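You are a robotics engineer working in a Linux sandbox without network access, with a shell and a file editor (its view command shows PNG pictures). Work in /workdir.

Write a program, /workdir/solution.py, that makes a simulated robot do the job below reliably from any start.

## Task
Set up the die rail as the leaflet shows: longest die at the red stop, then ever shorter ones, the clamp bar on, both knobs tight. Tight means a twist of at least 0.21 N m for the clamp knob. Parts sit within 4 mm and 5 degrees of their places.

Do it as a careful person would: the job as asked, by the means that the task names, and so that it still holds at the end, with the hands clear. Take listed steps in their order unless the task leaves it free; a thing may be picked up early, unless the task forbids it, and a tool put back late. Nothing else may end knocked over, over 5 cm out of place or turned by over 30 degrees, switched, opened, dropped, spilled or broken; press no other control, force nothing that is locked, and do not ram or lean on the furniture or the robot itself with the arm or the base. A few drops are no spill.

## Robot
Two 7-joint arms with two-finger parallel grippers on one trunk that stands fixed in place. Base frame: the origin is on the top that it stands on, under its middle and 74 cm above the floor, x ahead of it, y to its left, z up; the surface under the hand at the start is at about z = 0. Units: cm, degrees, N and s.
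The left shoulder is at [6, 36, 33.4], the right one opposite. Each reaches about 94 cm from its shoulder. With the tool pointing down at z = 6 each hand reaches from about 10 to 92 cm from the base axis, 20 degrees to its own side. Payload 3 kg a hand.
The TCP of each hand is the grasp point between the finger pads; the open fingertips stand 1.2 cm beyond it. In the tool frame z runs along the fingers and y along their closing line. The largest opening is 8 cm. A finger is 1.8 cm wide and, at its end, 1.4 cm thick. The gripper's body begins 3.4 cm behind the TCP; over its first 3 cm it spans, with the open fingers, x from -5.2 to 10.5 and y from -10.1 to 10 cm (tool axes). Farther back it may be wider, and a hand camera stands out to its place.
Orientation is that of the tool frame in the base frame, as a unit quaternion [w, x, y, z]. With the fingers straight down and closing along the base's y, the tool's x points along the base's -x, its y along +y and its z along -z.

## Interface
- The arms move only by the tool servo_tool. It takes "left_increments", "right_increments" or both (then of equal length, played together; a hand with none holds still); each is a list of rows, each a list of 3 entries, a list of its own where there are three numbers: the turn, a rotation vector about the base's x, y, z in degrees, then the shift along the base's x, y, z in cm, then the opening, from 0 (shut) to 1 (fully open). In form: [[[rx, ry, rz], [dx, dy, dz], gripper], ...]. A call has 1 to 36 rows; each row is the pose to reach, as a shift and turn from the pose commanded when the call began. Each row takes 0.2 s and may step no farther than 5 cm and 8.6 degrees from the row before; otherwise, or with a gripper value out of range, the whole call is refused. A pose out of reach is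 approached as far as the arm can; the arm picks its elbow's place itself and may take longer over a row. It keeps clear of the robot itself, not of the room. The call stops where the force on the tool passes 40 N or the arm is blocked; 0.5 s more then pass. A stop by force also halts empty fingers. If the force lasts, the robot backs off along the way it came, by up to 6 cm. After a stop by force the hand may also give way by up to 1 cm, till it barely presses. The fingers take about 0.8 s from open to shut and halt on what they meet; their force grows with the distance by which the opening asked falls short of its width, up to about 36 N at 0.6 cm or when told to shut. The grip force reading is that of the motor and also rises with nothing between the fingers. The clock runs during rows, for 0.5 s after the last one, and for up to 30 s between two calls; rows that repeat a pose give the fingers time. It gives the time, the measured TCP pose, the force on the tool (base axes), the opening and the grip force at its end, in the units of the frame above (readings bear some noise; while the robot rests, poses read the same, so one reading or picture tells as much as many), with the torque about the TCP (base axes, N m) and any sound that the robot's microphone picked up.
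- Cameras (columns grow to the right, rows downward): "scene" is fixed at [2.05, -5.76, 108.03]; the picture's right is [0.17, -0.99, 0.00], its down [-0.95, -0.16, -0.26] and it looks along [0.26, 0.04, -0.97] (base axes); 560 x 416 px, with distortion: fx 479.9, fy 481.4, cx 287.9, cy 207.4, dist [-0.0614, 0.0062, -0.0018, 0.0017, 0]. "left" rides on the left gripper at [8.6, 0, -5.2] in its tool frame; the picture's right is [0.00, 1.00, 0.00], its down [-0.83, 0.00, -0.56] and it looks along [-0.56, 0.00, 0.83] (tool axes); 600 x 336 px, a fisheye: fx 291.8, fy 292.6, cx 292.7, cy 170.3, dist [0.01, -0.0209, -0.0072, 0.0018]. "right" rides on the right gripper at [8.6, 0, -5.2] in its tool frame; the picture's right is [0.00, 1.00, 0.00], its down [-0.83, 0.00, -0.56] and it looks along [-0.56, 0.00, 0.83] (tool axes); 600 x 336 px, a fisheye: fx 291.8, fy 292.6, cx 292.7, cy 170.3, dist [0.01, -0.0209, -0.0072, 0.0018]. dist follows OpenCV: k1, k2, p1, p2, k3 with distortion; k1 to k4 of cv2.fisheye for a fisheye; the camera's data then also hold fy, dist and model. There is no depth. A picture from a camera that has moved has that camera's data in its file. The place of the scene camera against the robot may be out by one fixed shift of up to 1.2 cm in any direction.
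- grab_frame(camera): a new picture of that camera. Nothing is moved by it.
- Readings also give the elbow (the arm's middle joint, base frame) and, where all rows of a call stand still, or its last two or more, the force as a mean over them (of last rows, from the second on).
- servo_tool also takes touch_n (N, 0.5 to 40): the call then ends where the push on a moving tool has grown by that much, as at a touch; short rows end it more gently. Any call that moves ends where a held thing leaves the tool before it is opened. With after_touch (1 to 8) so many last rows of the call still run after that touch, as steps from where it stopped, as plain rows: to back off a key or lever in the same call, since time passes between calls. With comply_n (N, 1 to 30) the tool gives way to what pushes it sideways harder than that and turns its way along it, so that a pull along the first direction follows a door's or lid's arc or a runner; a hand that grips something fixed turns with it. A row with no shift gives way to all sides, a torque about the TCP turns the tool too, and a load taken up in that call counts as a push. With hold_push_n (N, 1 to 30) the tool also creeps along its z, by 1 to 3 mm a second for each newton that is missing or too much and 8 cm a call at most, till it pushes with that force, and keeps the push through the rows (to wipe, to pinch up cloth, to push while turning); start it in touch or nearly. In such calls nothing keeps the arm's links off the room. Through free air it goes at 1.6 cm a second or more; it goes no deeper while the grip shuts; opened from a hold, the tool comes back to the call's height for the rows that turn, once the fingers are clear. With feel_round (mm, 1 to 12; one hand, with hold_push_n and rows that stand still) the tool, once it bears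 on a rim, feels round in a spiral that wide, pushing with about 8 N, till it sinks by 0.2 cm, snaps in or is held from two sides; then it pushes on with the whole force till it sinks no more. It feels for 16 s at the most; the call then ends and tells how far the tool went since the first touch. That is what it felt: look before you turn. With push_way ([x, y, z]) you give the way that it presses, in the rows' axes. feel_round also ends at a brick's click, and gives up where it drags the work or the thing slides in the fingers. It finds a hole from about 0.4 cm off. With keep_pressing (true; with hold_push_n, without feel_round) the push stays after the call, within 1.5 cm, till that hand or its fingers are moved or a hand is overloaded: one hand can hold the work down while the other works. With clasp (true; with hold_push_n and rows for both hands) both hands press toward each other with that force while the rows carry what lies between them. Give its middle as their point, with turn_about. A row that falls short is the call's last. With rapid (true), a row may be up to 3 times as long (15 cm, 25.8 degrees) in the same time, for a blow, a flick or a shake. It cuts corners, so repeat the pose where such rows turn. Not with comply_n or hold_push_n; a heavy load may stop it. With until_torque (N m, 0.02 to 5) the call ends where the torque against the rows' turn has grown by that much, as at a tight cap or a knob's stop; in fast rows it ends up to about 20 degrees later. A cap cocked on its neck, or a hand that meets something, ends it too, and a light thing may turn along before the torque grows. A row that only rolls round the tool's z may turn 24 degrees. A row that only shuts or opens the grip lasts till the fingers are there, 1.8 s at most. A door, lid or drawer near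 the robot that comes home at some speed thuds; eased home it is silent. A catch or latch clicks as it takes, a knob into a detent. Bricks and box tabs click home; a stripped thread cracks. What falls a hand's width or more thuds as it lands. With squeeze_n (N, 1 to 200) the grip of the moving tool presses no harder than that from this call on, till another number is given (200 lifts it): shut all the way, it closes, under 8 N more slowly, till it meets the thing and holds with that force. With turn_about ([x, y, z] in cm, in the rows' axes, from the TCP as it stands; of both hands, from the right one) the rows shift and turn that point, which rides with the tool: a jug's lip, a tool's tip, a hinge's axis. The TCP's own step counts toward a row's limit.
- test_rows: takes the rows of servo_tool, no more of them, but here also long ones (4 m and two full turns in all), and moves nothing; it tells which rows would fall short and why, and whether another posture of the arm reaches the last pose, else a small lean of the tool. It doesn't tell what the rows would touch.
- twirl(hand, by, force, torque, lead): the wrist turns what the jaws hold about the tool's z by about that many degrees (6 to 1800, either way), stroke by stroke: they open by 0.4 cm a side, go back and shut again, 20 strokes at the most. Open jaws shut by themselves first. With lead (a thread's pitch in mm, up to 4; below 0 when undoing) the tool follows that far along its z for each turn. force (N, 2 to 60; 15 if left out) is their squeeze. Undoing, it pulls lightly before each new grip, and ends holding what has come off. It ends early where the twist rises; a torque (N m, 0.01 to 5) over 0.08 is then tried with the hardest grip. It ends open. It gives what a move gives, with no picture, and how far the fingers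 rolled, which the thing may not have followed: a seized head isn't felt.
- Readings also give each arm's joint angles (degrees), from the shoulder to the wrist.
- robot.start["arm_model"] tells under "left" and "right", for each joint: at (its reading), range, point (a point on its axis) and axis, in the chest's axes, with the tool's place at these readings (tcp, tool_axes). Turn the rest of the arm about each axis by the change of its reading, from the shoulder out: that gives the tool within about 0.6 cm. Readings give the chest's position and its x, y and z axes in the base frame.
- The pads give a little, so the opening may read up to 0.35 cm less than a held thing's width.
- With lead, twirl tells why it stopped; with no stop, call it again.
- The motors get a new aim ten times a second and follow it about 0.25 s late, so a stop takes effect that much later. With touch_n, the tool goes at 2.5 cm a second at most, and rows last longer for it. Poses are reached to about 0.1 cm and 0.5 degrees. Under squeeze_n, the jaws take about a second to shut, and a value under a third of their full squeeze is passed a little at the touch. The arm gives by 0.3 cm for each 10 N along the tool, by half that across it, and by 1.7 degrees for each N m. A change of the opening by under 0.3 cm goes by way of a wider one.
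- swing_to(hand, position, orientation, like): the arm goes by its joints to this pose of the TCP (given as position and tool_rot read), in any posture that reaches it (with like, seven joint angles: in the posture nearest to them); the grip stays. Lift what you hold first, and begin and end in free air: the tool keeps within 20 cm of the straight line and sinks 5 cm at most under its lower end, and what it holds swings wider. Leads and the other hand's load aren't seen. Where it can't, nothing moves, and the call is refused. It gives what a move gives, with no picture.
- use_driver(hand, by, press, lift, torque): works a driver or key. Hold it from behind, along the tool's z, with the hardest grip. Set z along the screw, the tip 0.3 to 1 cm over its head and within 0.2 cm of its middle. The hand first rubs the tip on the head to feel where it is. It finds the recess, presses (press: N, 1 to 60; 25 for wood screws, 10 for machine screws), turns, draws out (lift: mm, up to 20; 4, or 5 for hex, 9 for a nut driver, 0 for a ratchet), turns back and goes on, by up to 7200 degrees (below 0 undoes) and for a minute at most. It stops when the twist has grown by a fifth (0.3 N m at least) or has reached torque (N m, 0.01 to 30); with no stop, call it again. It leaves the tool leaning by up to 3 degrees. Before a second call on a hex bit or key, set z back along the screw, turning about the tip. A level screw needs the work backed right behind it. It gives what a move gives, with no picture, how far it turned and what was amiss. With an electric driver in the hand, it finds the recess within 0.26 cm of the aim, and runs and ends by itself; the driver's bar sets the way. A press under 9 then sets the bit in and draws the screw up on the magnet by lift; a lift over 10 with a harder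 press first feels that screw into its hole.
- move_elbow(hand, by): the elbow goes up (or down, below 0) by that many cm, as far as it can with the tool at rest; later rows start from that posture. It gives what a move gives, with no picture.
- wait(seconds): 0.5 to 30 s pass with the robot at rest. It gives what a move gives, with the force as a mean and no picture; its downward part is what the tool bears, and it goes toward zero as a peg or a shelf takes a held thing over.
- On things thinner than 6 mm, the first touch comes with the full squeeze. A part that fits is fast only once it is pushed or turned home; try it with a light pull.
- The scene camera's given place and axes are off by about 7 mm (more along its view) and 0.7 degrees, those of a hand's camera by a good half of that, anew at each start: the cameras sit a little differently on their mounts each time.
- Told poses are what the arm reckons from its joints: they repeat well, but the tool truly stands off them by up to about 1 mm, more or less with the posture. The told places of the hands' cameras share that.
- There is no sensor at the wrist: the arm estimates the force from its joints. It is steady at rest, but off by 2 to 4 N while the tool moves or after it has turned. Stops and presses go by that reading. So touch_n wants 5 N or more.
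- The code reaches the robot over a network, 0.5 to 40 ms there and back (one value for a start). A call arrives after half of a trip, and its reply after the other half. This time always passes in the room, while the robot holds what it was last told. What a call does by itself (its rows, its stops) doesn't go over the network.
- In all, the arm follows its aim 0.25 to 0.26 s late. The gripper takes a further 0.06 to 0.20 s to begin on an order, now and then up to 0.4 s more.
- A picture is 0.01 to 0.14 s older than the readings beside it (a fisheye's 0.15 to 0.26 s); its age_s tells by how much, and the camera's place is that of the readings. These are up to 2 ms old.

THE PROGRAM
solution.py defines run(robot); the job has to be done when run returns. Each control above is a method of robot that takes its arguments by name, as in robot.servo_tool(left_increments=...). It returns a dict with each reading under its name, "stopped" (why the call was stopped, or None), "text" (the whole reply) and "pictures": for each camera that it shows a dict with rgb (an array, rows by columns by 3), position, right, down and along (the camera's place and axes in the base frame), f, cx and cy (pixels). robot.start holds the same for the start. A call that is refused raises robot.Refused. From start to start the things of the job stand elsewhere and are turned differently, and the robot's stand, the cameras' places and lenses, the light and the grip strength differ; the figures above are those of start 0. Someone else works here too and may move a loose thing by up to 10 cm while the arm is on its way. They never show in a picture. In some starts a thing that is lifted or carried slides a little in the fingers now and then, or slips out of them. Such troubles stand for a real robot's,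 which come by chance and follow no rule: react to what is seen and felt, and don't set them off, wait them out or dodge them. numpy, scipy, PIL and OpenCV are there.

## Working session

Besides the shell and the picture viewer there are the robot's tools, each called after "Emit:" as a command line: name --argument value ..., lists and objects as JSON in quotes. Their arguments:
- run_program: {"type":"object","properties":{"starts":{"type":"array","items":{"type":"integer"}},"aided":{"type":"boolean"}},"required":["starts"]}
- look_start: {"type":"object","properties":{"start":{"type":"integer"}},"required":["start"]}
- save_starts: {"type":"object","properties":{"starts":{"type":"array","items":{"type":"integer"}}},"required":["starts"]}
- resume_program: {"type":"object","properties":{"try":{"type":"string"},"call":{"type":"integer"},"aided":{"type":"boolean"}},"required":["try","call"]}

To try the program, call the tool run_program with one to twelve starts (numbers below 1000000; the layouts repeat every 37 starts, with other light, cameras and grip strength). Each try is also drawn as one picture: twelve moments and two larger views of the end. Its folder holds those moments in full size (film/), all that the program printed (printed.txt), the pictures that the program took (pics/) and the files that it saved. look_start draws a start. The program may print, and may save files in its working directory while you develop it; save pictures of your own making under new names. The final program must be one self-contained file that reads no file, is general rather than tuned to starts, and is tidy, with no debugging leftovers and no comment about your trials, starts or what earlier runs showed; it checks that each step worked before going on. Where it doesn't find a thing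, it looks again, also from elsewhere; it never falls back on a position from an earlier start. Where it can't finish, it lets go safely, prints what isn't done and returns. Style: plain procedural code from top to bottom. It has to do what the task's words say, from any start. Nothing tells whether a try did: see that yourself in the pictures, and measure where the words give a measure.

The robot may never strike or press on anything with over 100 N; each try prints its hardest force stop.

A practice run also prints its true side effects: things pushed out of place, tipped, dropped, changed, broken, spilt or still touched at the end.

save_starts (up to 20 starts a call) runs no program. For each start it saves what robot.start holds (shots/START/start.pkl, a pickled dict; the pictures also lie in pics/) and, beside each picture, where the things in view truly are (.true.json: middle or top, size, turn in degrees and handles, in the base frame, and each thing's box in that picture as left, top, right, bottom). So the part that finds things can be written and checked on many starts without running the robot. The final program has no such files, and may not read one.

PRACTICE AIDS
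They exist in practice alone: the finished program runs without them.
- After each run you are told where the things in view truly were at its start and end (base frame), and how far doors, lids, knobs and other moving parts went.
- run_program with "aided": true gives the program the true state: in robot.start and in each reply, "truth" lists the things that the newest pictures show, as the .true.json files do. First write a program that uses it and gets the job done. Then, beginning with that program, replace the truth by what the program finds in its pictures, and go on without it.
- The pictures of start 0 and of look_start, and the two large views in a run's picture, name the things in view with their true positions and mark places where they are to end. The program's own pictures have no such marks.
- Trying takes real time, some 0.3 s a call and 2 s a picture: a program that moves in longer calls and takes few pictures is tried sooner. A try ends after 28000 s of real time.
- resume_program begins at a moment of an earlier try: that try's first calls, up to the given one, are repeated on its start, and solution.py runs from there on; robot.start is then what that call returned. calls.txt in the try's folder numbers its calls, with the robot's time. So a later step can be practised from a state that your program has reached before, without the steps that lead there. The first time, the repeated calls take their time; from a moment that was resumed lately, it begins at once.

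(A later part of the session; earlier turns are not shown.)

```bash
cd /workdir && cat src/p2_plan.py src/p3_see.py
```

```text
# ---------------------------------------------------------------- clearances and ways

# The robot's middle post and the feet of its arms.
ROBOT_BOXES = np.array([((-8, -5.3, 0), (5.2, 5.3, 14.5)), ((-14, -4, 0), (0, 4, 70)),
                        ((-10, 26.5, 0), (7, 45.5, 2)), ((-10, -45.5, 0), (7, -26.5, 2))], float)


def obstacles(things, stand=ROBOT_BOXES):
    """The boxes of things and of the robot's stand, as arrays of axes, middles and half sizes."""
    parts = [(np.eye(4), box) for box in stand]
    for thing in things:
        pose = thing["pose"]
        if thing["kind"] == "leaflet":
            parts.append((pose @ turn("y", -LEAFLET_LEAN), np.array(((12, -21, 0), (20, 21, 20)))))
        parts += [(pose, box) for box in boxes(thing)]
    return (np.reshape([pose[:3, :3] for pose, _ in parts], (-1, 3, 3)),
            np.reshape([carry(pose, box.mean(0)) for pose, box in parts], (-1, 3)),
            np.reshape([(box[1] - box[0]) / 2 for _, box in parts], (-1, 3)))


def all_but(*left_out):
    return [thing for thing in state["things"] if not any(thing is other for other in left_out)]


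def things_of(kind, fitted=False):
    return [thing for thing in state["things"] if thing["kind"] == kind and thing.get("fitted", False) == fitted]


def box_gaps(points, solid):
    """Distance from each point to each box; below zero inside it."""
    axes, middles, halves = solid
    local = (points.reshape(-1, 3) @ np.hstack(axes)).reshape(-1, len(axes), 3)
    outside = np.abs(local - np.einsum("ni,nij->nj", middles, axes)) - halves
    gaps = np.sqrt((np.maximum(outside, 0) ** 2).sum(2)) + np.minimum(outside.max(2), 0)
    return gaps.reshape(points.shape[:-1] + (len(axes),))


def cloud_gap(points, solid, cap=4.0):
    """Least distance from some points to the boxes, up to a cap."""
    axes, middles, halves = solid
    reach = np.einsum("nij,nj->ni", np.abs(axes), halves) + cap
    near = ((middles + reach > points.min(0)) & (middles - reach < points.max(0))).all(1)
    if not near.any():
        return cap
    return min(cap, box_gaps(points, (axes[near], middles[near], halves[near])).min())


def finger_points(opening):
    one = FINGER + (0, opening / 2, 0)
    return np.concatenate([one, one * (1, -1, 1)])


def hand_gap(pose, opening, solid):
    """Clearance of a hand; the fingers, whose place is known best, count as 0.3 cm slimmer."""
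    body, fingers = carry(pose, HAND_BODY), carry(pose, finger_points(opening))
    if any(norm((part - SHOULDER[hand])[:, :2], axis=1).min() < PILLAR_RADIUS
           for part in (body, fingers) for hand in HANDS):
        return 0
    return min(cloud_gap(body, solid), body[:, 2].min(),
               cloud_gap(fingers, solid) + 0.3, fingers[:, 2].min() + 0.5)


def arm_gap(hand, joints, solid, other_joints, balls=ARM_BALLS):
    """Clearance of an arm from the table, the boxes, itself and the other arm, for each posture."""
    places = ball_places(hand, joints)
    some = places[:, balls]
    room = (np.minimum(box_gaps(some, solid).min(2), some[..., 2]) - BALL_RADIUS[balls]).min(1)
    own = norm(places[:, WRIST_BALLS, None] - places[:, None, LOWER_BALLS], axis=3)
    own = (own - BALLS_APART[np.ix_(WRIST_BALLS, LOWER_BALLS)]).min((1, 2))
    others = ball_places(OTHER[hand], other_joints)
    squares = (places ** 2).sum(2)[..., None] + (others ** 2).sum(1) - 2 * places @ others.T
    apart = (np.sqrt(np.maximum(squares, 0)) - BALLS_APART).min((1, 2))
    return np.minimum(room, np.minimum(own, apart))


def awkwardness(joints):
    """How far postures are from a relaxed one, with room at every joint."""
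    room = np.minimum(joints - JOINT_LOW, JOINT_HIGH - joints)
    tight = np.clip((25, 20, 25, 14, 25, 20, 20) - room, 0, None) / (25, 20, 25, 14, 25, 20, 20)
    stretched = np.clip(50 - joints[..., 3], 0, None) / 15
    folded = np.clip(20 - joints[..., 5], 0, None) / 10
    return (6 * (tight ** 2).sum(-1) + stretched ** 2 + folded ** 2 + (joints[..., 2] / 90) ** 2
            + (joints[..., 4] / 90) ** 2 + 0.3 * (joints[..., 0] / 90) ** 2)


def shun(hand, posture):
    """Note a posture that did not work out: its pose is avoided, and given up the second time."""
    state["shunned"][hand].append(tool_pose(hand, posture))


def best_posture(hand, poses, solid, other_joints=PARKED):
    """The best posture for the first pose from which the others follow smoothly, and its cost."""
    failures = sum(norm((old - poses[0])[:3, 3]) < 3 and norm(rotation_vector(old @ inv(poses[0]))) < 15
                   for old in state["shunned"][hand])
    if failures > 1:
        return None, np.inf
    latest = postures(hand, poses[0])
    stages = [latest]
    for pose in poses[1:]:
        options = postures(hand, pose)
        if not len(options) or not len(latest):
            return None, np.inf
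        steps = norm(latest[:, None] - options, axis=2)
        smooth = steps.min(1) < 45
        latest = options[steps.argmin(1)[smooth]]
        stages = [stage[smooth] for stage in stages] + [latest]
    if not len(latest):
        return None, np.inf
    stages = np.array(stages)
    costs = awkwardness(stages).max(0)
    order = np.argsort(costs)
    order = np.union1d(order[:16:2], order[::max(1, len(order) // 16)])
    gaps = arm_gap(hand, stages[:, order].reshape(-1, 7), solid, other_joints).reshape(len(poses), -1).min(0)
    costs = np.where(gaps > 1, costs[order] + np.clip(4 - gaps, 0, None) ** 2 / 3, np.inf)
    if not np.isfinite(costs.min()):
        return None, np.inf
    return stages[0, order[costs.argmin()]], costs.min() + 4 * failures


def way_gaps(hand, joints, solid):
    """Clearance of the whole arm and of what it holds, for each posture."""
    gaps = arm_gap(hand, joints, solid, joints_of(OTHER[hand]), np.arange(8, len(BALLS)))
    held = state["held"][hand]
    if held:
        places, rotations = link_frames(hand, joints)
        points = carry(held["in_hand"], box_surface(boxes(held), 3))
        points = points @ np.swapaxes(rotations[:, -1], 1, 2) + places[:, -1:]
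        gaps = np.minimum(gaps, np.minimum(box_gaps(points, solid).min(2), points[..., 2]).min(1))
    return gaps


def find_way(hand, start, goal, shortest):
    """Postures that lead to the goal by straight, clear steps of the joints: the shortest way or another."""
    solid = obstacles(all_but(*state["held"].values()))
    ends = np.array([start, goal])
    end_gaps = way_gaps(hand, ends, solid)

    def clear(a, b):
        line = np.linspace(a, b, int(np.abs(b - a).max() / 3) + 2)
        from_ends = np.abs(line[:, None] - ends).max(2)
        needed = np.minimum(3, (np.minimum(end_gaps, 3) - 0.4 + from_ends / 25).min(1))
        return (way_gaps(hand, line, solid) > needed).all()

    def raised(joints):
        found = [joints]
        for height in (6, 14):
            options = postures(hand, shift(z=height) @ tool_pose(hand, joints))
            if len(options):
                found.append(options[norm(options - joints, axis=1).argmin()])
        return [option for option in found if option is joints or clear(joints, option)]

    if shortest and clear(start, goal):
        return [goal]
    firsts, lasts = raised(start), raised(goal)
    middle = (start + goal) / 2
    detours = [None] + [(1 - share) * middle + share * PARKED for share in (0.3, 0.6, 1)] if shortest else []
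    detours += list(np.clip(middle + state["random"].normal(0, 1, (150, 7)) * np.linspace(15, 70, 150)[:, None],
                            JOINT_LOW + 15, JOINT_HIGH - 15))
    for detour in detours:
        for first, last in itertools.product(firsts, lasts) if detour is None else [(firsts[-1], lasts[-1])]:
            stops = [first] + ([] if detour is None else [detour]) + [last]
            if all(clear(a, b) for a, b in zip(stops, stops[1:])):
                way = stops + [goal]
                return [b for a, b in zip([start] + way, way) if np.abs(b - a).max() > 0.5]
    return []


# ---------------------------------------------------------------- moving

def joints_of(hand):
    return np.array(state["now"][hand + "_joint angles"])


def pose_of(hand):
    w, x, y, z = state["now"][hand + "_tool_rot"]
    return frame(Rotation.from_quat((x, y, z, w)).as_matrix(), state["now"][hand + "_position"])


def opening_of(hand):
    return state["now"][hand + "_gripper_width"]


def order(control, **arguments):
    """Call a control of the robot and keep its readings; returns why it stopped, if it did."""
    robot = state["robot"]
    try:
        state["now"] = {**state["now"], **getattr(robot, control)(**arguments)}
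    except robot.Refused as refusal:
        raise Setback(f"{control} was refused: {refusal}") from None
    return state["now"]["stopped"]


def rows_to(hand, target, count):
    here = pose_of(hand)
    rotation, offset = rotation_vector(target @ inv(here)), target[:3, 3] - here[:3, 3]
    return [[(rotation * i / count).tolist(), (offset * i / count).tolist(), state["grip"][hand] / 8]
            for i in range(1, count + 1)]


def glide(targets, step=2.5, **options):
    """Move hands in straight lines to their targets, a step per row; returns why it stopped."""
    count = 1
    for hand, target in targets.items():
        here = pose_of(hand)
        count = max(count, norm(target[:3, 3] - here[:3, 3]) / step, norm(rotation_vector(target @ inv(here))) / 6)
    count = min(34, int(np.ceil(count)))
    rows = {hand + "_increments": rows_to(hand, target, count) for hand, target in targets.items()}
    return order("servo_tool", **{name: each + each[-1:] for name, each in rows.items()}, **options)


def feel(targets, step, force):
    """Glide up to a touch; returns whether there was one. Joint friction can feign it, so it must repeat."""
    for _ in range(5):
        before = {hand: pose_of(hand)[:3, 3] for hand in targets}
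        if not glide(targets, step, touch_n=force):
            return False
        if max(norm(pose_of(hand)[:3, 3] - before[hand]) for hand in targets) < 0.1:
            break
    return True


def set_grip(openings, **options):
    """Set the fingers of hands to openings in cm; 0 grips."""
    state["grip"].update(openings)
    rows = {hand + "_increments": [[[0, 0, 0], [0, 0, 0], opening / 8]] * 2 for hand, opening in openings.items()}
    order("servo_tool", **rows, **options)


def hop(hand, joints):
    """Swing an arm to a posture nearby; returns whether the robot found its way."""
    pose = tool_pose(hand, joints)
    x, y, z, w = Rotation.from_matrix(pose[:3, :3]).as_quat().tolist()
    try:
        stopped = order("swing_to", hand=hand, position=pose[:3, 3].tolist(), orientation=[w, x, y, z],
                        like=joints.tolist())
    except Setback:
        return False
    if stopped:
        raise Setback(f"the {hand} arm was stopped on its way: {stopped}")
    return True


def swing(hand, goal):
    """Take an arm through free air to a posture, in hops so short that they keep to the way planned."""
    if np.abs(joints_of(hand) - goal).max() < 1:
        return
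    for attempt in range(4):
        way = [joints_of(hand)] + find_way(hand, joints_of(hand), goal, attempt == 0)
        hops = [joints for a, b in zip(way, way[1:])
                for joints in np.linspace(a, b, int(np.abs((b - a) / LONGEST_HOP).max()) + 2)[1:]]
        if hops and all(hop(hand, joints) for joints in hops):
            return
    shun(hand, goal)
    raise Setback(f"the {hand} arm finds no way")


def park(hand):
    if np.abs(joints_of(hand) - PARKED).max() > 12:
        swing(hand, PARKED)


# ---------------------------------------------------------------- pictures

CAMERA = shift(8.6, 0, -5.2) @ turn("y", -34)


def camera_pose(view):
    return view["told"] @ nudge(state["mount"][view["hand"]])


def project(view, points, camera=None):
    """Pixels of points in a fisheye picture."""
    camera = camera_pose(view) if camera is None else camera
    local = (np.asarray(points) - camera[:3, 3]) @ camera[:3, :3]
    radius = np.hypot(local[..., 0], local[..., 1]) + 1e-12
    angle = np.arctan2(radius, local[..., 2])
    bent = angle * np.polyval(view["lens"], np.minimum(angle ** 2, 1.6))
    return local[..., :2] * (bent / radius)[..., None] * view["focal"] + view["middle"]


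def pixel_rays(view):
    """The direction of each pixel in the base frame, and its angle from the camera's axis."""
    rows, columns = view["rgb"].shape[:2]
    flat = (np.stack(np.meshgrid(np.arange(columns), np.arange(rows)), -1) - view["middle"]) / view["focal"]
    bent = norm(flat, axis=2) + 1e-9
    table = np.linspace(0, 1.4, 200)
    angle = np.interp(bent, table * np.polyval(view["lens"], table ** 2), table)
    rays = np.dstack([flat * (np.sin(angle) / bent)[..., None], np.cos(angle)])
    return rays @ camera_pose(view)[:3, :3].T, angle


def pieces(box_list, longest=4.0):
    """Corners of boxes, cut so short that a fisheye hardly bends them."""
    cut = []
    for low, high in np.asarray(box_list, float):
        axes = [np.linspace(a, b, max(1, round((b - a) / longest - 0.3)) + 1) for a, b in zip(low, high)]
        for spans in itertools.product(*[list(zip(axis, axis[1:])) for axis in axes]):
            cut.append(np.where(CORNERS, np.array(spans)[:, 1], np.array(spans)[:, 0]))
    return np.array(cut)


def paint(mask, pixels):
    for part in np.round(pixels * 16).astype(np.int32):
        cv2.fillConvexPoly(mask, cv2.convexHull(part), 1, shift=4)
    return mask


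def grown(mask, pixels):
    disc = cv2.getStructuringElement(cv2.MORPH_ELLIPSE, (2 * abs(pixels) + 1,) * 2)
    return (cv2.dilate if pixels > 0 else cv2.erode)(mask.astype(np.uint8), disc) > 0


def outline(view, corners):
    """The pixels that convex pieces cover."""
    camera = camera_pose(view)
    ahead = ((corners - camera[:3, 3]) @ camera[:3, 2] > 0).all(1)
    return paint(np.zeros(view["rgb"].shape[:2], np.uint8), project(view, corners[ahead])) > 0


def silhouette(view, things):
    mask = np.zeros(view["rgb"].shape[:2], bool)
    for thing in things:
        mask |= outline(view, carry(thing["pose"], pieces(boxes(thing))))
    return mask


def read_picture(hand, picture):
    """A picture with its camera and, per pixel, what its colour says and whether the robot is in the way."""
    axes = np.array([picture["right"], picture["down"], picture["along"]]).T
    view = {"hand": hand, "rgb": picture["rgb"].astype(np.float32), "tool": pose_of(hand),
            "told": frame(Rotation.from_matrix(axes).as_matrix(), picture["position"]),
            "focal": np.array([picture["f"], picture["fy"]]), "middle": np.array([picture["cx"], picture["cy"]]),
            "lens": np.append(np.asarray(picture["dist"])[::-1], 1)}
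    rays, angle = pixel_rays(view)
    eye = camera_pose(view)[:3, 3]
    hidden = outline(view, pieces(ROBOT_BOXES, 8))
    for arm, balls in ((hand, LOWER_BALLS), (OTHER[hand], np.arange(len(BALLS)))):
        for middle, radius in zip(ball_places(arm, joints_of(arm))[balls] - eye, BALL_RADIUS[balls] + 0.6):
            hidden |= rays @ middle > np.sqrt(max(middle @ middle - radius ** 2, 1))
    finger = pieces(FINGER_BOXES) + (0, opening_of(hand) / 2, 0)
    own = np.concatenate([finger, finger * (1, -1, 1), pieces([((-2, -10, -4.5), (2, 10, -3.3))], 2)])
    own = outline(view, carry(view["tool"], own))
    view["open"] = ~hidden & ~grown(own, 4 if state["rail"] else 14) & (angle < 1.0)

    red, green, blue = np.moveaxis(cv2.GaussianBlur(view["rgb"], (0, 0), 0.7), 2, 0)
    blueness = (blue - red) / (blue + red + 6)
    usable = view["open"] & (rays[..., 2] < -0.2) & (red + green + blue > 60)
    level = np.percentile(blueness[usable], 80) if usable.sum() > 500 else 0.2
    table = usable & (np.abs(blueness - level) < 0.06)
    if table.any():
        level = np.median(blueness[table])
    light = red + green + blue
    view["solid"] = np.clip((level - blueness - 0.05) / 0.06, 0, 1)
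    view["light"] = light / (np.median(light[table]) if table.any() else 250)
    plain = (view["open"] * (1 - view["solid"])).astype(np.float32)
    around = cv2.blur(plain * light, (61, 61)) / (cv2.blur(plain, (61, 61)) + 1e-3)
    view["bare"] = plain * np.clip((light / (around + 1) - 0.75) / 0.2, 0, 1)
    tones = cv2.GaussianBlur(np.log(view["rgb"] + 25), (0, 0), 0.7) @ ((0.33, -0.8), (0.33, 0), (0.33, 0.8))
    down, right = np.gradient(tones, axis=(0, 1))
    power = (right ** 2 + down ** 2).sum(2) + 0.025 ** 2
    view["grain"] = ((right ** 2 - down ** 2).sum(2) / power, 2 * (right * down).sum(2) / power)
    view["soft grain"] = np.dstack([cv2.GaussianBlur(image * view["open"], (0, 0), 1.2) for image in view["grain"]])
    view["red"] = np.clip(((red - green) / (red + green + 12) - 0.2) / 0.15, 0, 1)
    view["yellow"] = np.clip(((green - blue) / (green + blue + 12) - 0.14) / 0.1, 0, 1)
    return view


def take_view(hand):
    order("wait", seconds=0.5)
    order("grab_frame", camera=hand)
    return read_picture(hand, state["now"]["pictures"][hand])


def sample(view, image, points):
    """Values of an image at the pixels of points; not a number where they are not seen."""
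    pixels = np.round(project(view, points)).astype(int)
    rows, columns = np.clip(pixels[..., 1], 0, len(image) - 1), np.clip(pixels[..., 0], 0, image.shape[1] - 1)
    seen = (rows == pixels[..., 1]) & (columns == pixels[..., 0]) & view["open"][rows, columns]
    return np.where(seen, image[rows, columns], np.nan)


# ---------------------------------------------------------------- fitting edges

DIE_PROFILE = [(0.55, 0), (0.64, 0.25), (0.64, 1.2), (1.5, 1.2), (1.5, 2), (0.8, 2), (0.8, 5.2), (0.5, 5.2)]


def ring(radius, z, count, x=0.0, y=0.0):
    points = np.array([(x + radius * np.cos(a), y + radius * np.sin(a), z)
                       for a in np.linspace(0, 2 * np.pi, count + 1)])
    return list(zip(points, points[1:]))


def box_edges(box):
    corners = np.where(CORNERS, box[1], box[0])
    return [(corners[i], corners[j]) for i, j in itertools.combinations(range(8), 2) if i ^ j in (1, 2, 4)]


def edges(thing):
    """The sharp edges of a thing in its own frame, as pairs of ends."""
    kind, parts = thing["kind"], boxes(thing)
    if kind == "die":
        half = thing["length"] / 2
        profile = DIE_PROFILE + [(0, 4.72)] + [(-y, z) for y, z in DIE_PROFILE[::-1]]
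        lines = [((-half, y, z), (half, y, z)) for y, z in profile if z != 0.25]
        lines += [((x, *a), (x, *b)) for a, b in zip(profile, profile[1:] + profile[:1]) for x in (-half, half)]
    elif kind == "rail":
        lines = [line for box in parts[2:5] for line in box_edges(box)]
        lines += [line for line in box_edges(((-4.45, -19, 0), (2.24, 19, RAIL_TOP))) if line[1][2] > 0]
        lines += [((x, -12.5, RAIL_TOP), (x, 12.5, RAIL_TOP)) for x in (-0.65, 0.65)]
    elif kind == "bar":
        lines = box_edges(parts[0]) + ring(0.45, 1, 10, y=STUD_Y) + ring(0.45, 1, 10, y=-STUD_Y)
    elif kind == "knob":
        lines = ring(KNOB_CAP, KNOB_HEIGHT + 0.02, 36) + ring(KNOB_BOSS, 0.06, 36)
    else:
        lines = [line for box in parts[:2] for line in box_edges(box) if line[1][2] > 0]
    return np.array(lines, float)


def sight_boxes(thing):
    """Boxes that lie within a thing, to tell what it hides."""
    parts = boxes(thing)
    if thing["kind"] == "die":
        half = thing["length"] / 2
        parts[0, :, 1], parts[2, 1, 2] = (-0.55, 0.55), 4.72
        walls = [((-half, y - 0.15, 4), (half, y + 0.15, DIE_HEIGHT)) for y in (-0.65, 0.65)]
        parts = np.concatenate([parts, walls, [((-half, -0.64, 0.25), (half, 0.64, 1.3))]])
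    return parts


def hidden_by(thing, points, eye, margin):
    """Which points lie behind a thing, seen from the eye."""
    back = inv(thing["pose"])
    points, eye = carry(back, points), carry(back, eye)
    hidden = np.zeros(len(points), bool)
    towards = eye - points + 1e-9
    for low, high in sight_boxes(thing):
        first, second = (low - margin - points) / towards, (high + margin - points) / towards
        enter, leave = np.minimum(first, second).max(1), np.maximum(first, second).min(1)
        hidden |= (enter < leave) & (leave > 0) & (enter < 1)
    return hidden


def edge_points(thing, index, share):
    lines = edges(thing)[index]
    return lines[:, 0] + share[:, None] * (lines[:, 1] - lines[:, 0])


def visible_edges(view, thing, others, farthest):
    """Points on the edges of a thing that a picture shows: the edge, the share along it, pixel and direction."""
    lines = edges(thing)
    eye = camera_pose(view)[:3, 3]
    spacing = np.clip(norm(thing["pose"][:3, 3] - eye) / 100, 0.1, 0.4)
    counts = np.maximum(1, norm(lines[:, 1] - lines[:, 0], axis=1) / spacing).astype(int)
    index = np.repeat(np.arange(len(lines)), counts)
    share = np.concatenate([(np.arange(count) + 0.5) / count for count in counts])
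    points = carry(thing["pose"], edge_points(thing, index, share))
    along = (lines[index, 1] - lines[index, 0]) @ thing["pose"][:3, :3].T
    pixels = project(view, points)
    tangent = project(view, points + 0.01 * along / norm(along, axis=1)[:, None]) - pixels
    keep = ~hidden_by(thing, points, eye, -0.02) & (norm(points - eye, axis=1) < farthest)
    keep &= ~np.isnan(sample(view, view["solid"], points)) & (norm(tangent, axis=1) > 0.02)
    for other in others:
        keep &= ~hidden_by(other, points, eye, 0.1)
    tangent /= norm(tangent, axis=1)[:, None]
    kept = np.flatnonzero(keep)
    pairs = kept[cKDTree(pixels[kept]).query_pairs(2.5, output_type="ndarray")]
    crowded = (index[pairs[:, 0]] != index[pairs[:, 1]]) & (np.abs((tangent[pairs].prod(1)).sum(1)) > 0.95)
    keep[pairs[crowded & (norm(np.diff(points[pairs], axis=1)[:, 0], axis=1) > 1.3 * spacing)]] = False
    return index[keep], share[keep], pixels[keep], tangent[keep]


def agreement(views, thing, others):
    """How well the pictures show the edges of a thing: 1 if they have them all, about 0 by chance."""
    found = [np.zeros(0)]
    for view in views:
        _, _, pixels, tangent = visible_edges(view, thing, others, 60)
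        straight, slanting = (map_coordinates(image, pixels[:, ::-1].T, order=1) for image in view["grain"])
        found.append(straight * (tangent[:, 1] ** 2 - tangent[:, 0] ** 2) - 2 * slanting * tangent.prod(1))
    found = np.concatenate(found)
    return found.sum() / max(len(found), 40)


def best_offsets(views, trials, offsets, others, bias=0.0):
    """Trial things, each at the offset where its edges lie best on those of the pictures; the best first.

    A bias favours earlier trials and smaller offsets.
    """
    found = []
    for rank, thing in enumerate(trials):
        total, count = np.zeros(len(offsets)), 0
        for view in views:
            index, share, _, tangent = (part[::2] for part in visible_edges(view, thing, others, 60))
            pixels = project(view, carry(thing["pose"], edge_points(thing, index, share)) + offsets[:, None])
            columns, rows = np.clip(np.round(pixels).astype(int), 0, np.array(view["open"].shape[::-1]) - 1).T
            wanted = np.stack([tangent[:, 1] ** 2 - tangent[:, 0] ** 2, -2 * tangent.prod(1)], 1)
            total += np.einsum("poi,pi->o", view["soft grain"][rows, columns], wanted)
            count += len(index)
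        scores = total / max(count, 20) - bias * (rank / 4 + norm(offsets, axis=1))
        found.append((scores.max(), {**thing, "pose": shift(*offsets[scores.argmax()]) @ thing["pose"]}))
    return [thing for _, thing in sorted(found, key=lambda option: -option[0])]


def lattice(*axes):
    return np.array(list(itertools.product(*axes)), float)


def match_edges(view, thing, others, search, farthest):
    """For points on the visible edges of a thing: where the picture shows the edge, and its normal."""
    index, share, pixels, tangent = visible_edges(view, thing, others, farthest)
    normal = tangent[:, ::-1] * (1, -1)
    steps = np.arange(-search - 1.5, search + 1.6, 0.5)
    spots = pixels[:, None, None] + steps[:, None, None] * normal[:, None, None]
    spots = spots + np.array([-1, 0, 1])[:, None] * tangent[:, None, None]
    rgb = np.stack([map_coordinates(view["rgb"][..., i], spots[..., ::-1].reshape(-1, 2).T, order=1, mode="nearest")
                    .reshape(spots.shape[:3]).mean(2) for i in range(3)], -1)
    slope = 2 * gaussian_filter1d(rgb @ ((0.5, -1.2), (0.5, 0), (0.5, 1.2)), 1.3, axis=1, order=1)
    strength = norm(slope, axis=2)
    peak = (strength > np.roll(strength, 1, 1)) & (strength >= np.roll(strength, -1, 1)) & (strength > 3.5)
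    merit = np.where(peak & (np.abs(steps) <= search), np.sqrt(strength) * np.exp(-(steps / search) ** 2), 0)
    best = np.clip(merit.argmax(1), 1, len(steps) - 2)
    before, top, after = (strength[np.arange(len(best)), best + i] for i in (-1, 0, 1))
    offset = steps[best] + 0.25 * (before - after) / (before - 2 * top + after - 1e-9)
    found = merit.max(1, initial=0) > 0
    return index[found], share[found], (pixels + offset[:, None] * normal)[found], normal[found], len(found)


def solve(misses, start, spread, scale):
    """Robust least squares with a prior; misses() gives pixel errors for the values."""
    values = start.copy()
    errors = misses(values)
    slopes = np.stack([(misses(values + 1e-3 * unit) - errors) / 1e-3 for unit in np.eye(len(values))], 1)
    for _ in range(5):
        now = errors + slopes @ (values - start)
        weights = 1 / (1 + (now / scale) ** 2)
        normal = slopes.T @ (weights[:, None] * slopes) + np.diag(2 / spread ** 2)
        values = values - np.linalg.solve(normal, slopes.T @ (weights * now) + 2 * values / spread ** 2)
    return values


def fit_edges(views, thing, moved, spread, searches=(6, 4, 3, 2, 2), others=(), farthest=60):
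    """Fit moved(thing, values) to the pictures; returns it and the share of its edges that were met."""
    if not views:
        return thing, 0
    spread = np.array(spread, float)
    values = np.zeros(len(spread))
    for search in searches:
        matches = [(view, match_edges(view, moved(thing, values), others, search, farthest)) for view in views]

        def misses(values):
            trial = moved(thing, values)
            return np.concatenate([
                ((project(view, carry(trial["pose"], edge_points(trial, index, share))) - pixels) * normal).sum(1)
                for view, (index, share, pixels, normal, _) in matches])

        values = solve(misses, values, spread, max(0.7, search / 3))
    wanted = sum(match[4] for _, match in matches)
    return moved(thing, values), (np.abs(misses(values)) < 1).sum() / max(wanted, 30)


def slid(thing, values):
    """A thing moved on the table by x, y and a turn; a fourth value lengthens a die."""
    middle = centre(thing)
    pose = shift(*(middle + (*values[:2], 0))) @ turn("z", values[2]) @ shift(*-middle) @ thing["pose"]
    if len(values) < 4:
        return {**thing, "pose": pose}
    rise = abs(pose[2, 0]) * values[3] / 2
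    return {**thing, "pose": shift(z=rise) @ pose, "length": thing["length"] + values[3]}


def tumbled(thing, values):
    """A thing shifted and turned about its middle in all six ways."""
    middle = centre(thing)
    return {**thing, "pose": shift(*middle) @ nudge(values) @ shift(*-middle) @ thing["pose"]}


def calibrate(views, rail, others):
    """Fit the rail and how each camera sits on its hand to pictures from many sides."""
    spread = np.array([3, 3, 5] + 2 * ([0.15] * 3 + [0.15] * 3))
    values = np.concatenate([np.zeros(3), state["mount"]["left"], state["mount"]["right"]])

    def adopt(values):
        state["mount"] = {"left": values[3:9], "right": values[9:]}
        return slid(rail, values[:3])

    for search in (7, 6, 5, 4, 3, 2, 2):
        matches = [(view, match_edges(view, adopt(values), others, search, 55)) for view in views]
        matches = [(view, edge_points(rail, index, share), pixels, normal)
                   for view, (index, share, pixels, normal, _) in matches]

        def misses(values):
            pose = adopt(values)["pose"]
            return np.concatenate([((project(view, carry(pose, points)) - pixels) * normal).sum(1)
                                   for view, points, pixels, normal in matches])

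        values = solve(misses, values, spread, max(0.8, search / 3))
    error = np.median(np.abs(misses(values)))
    return adopt(values), error
```

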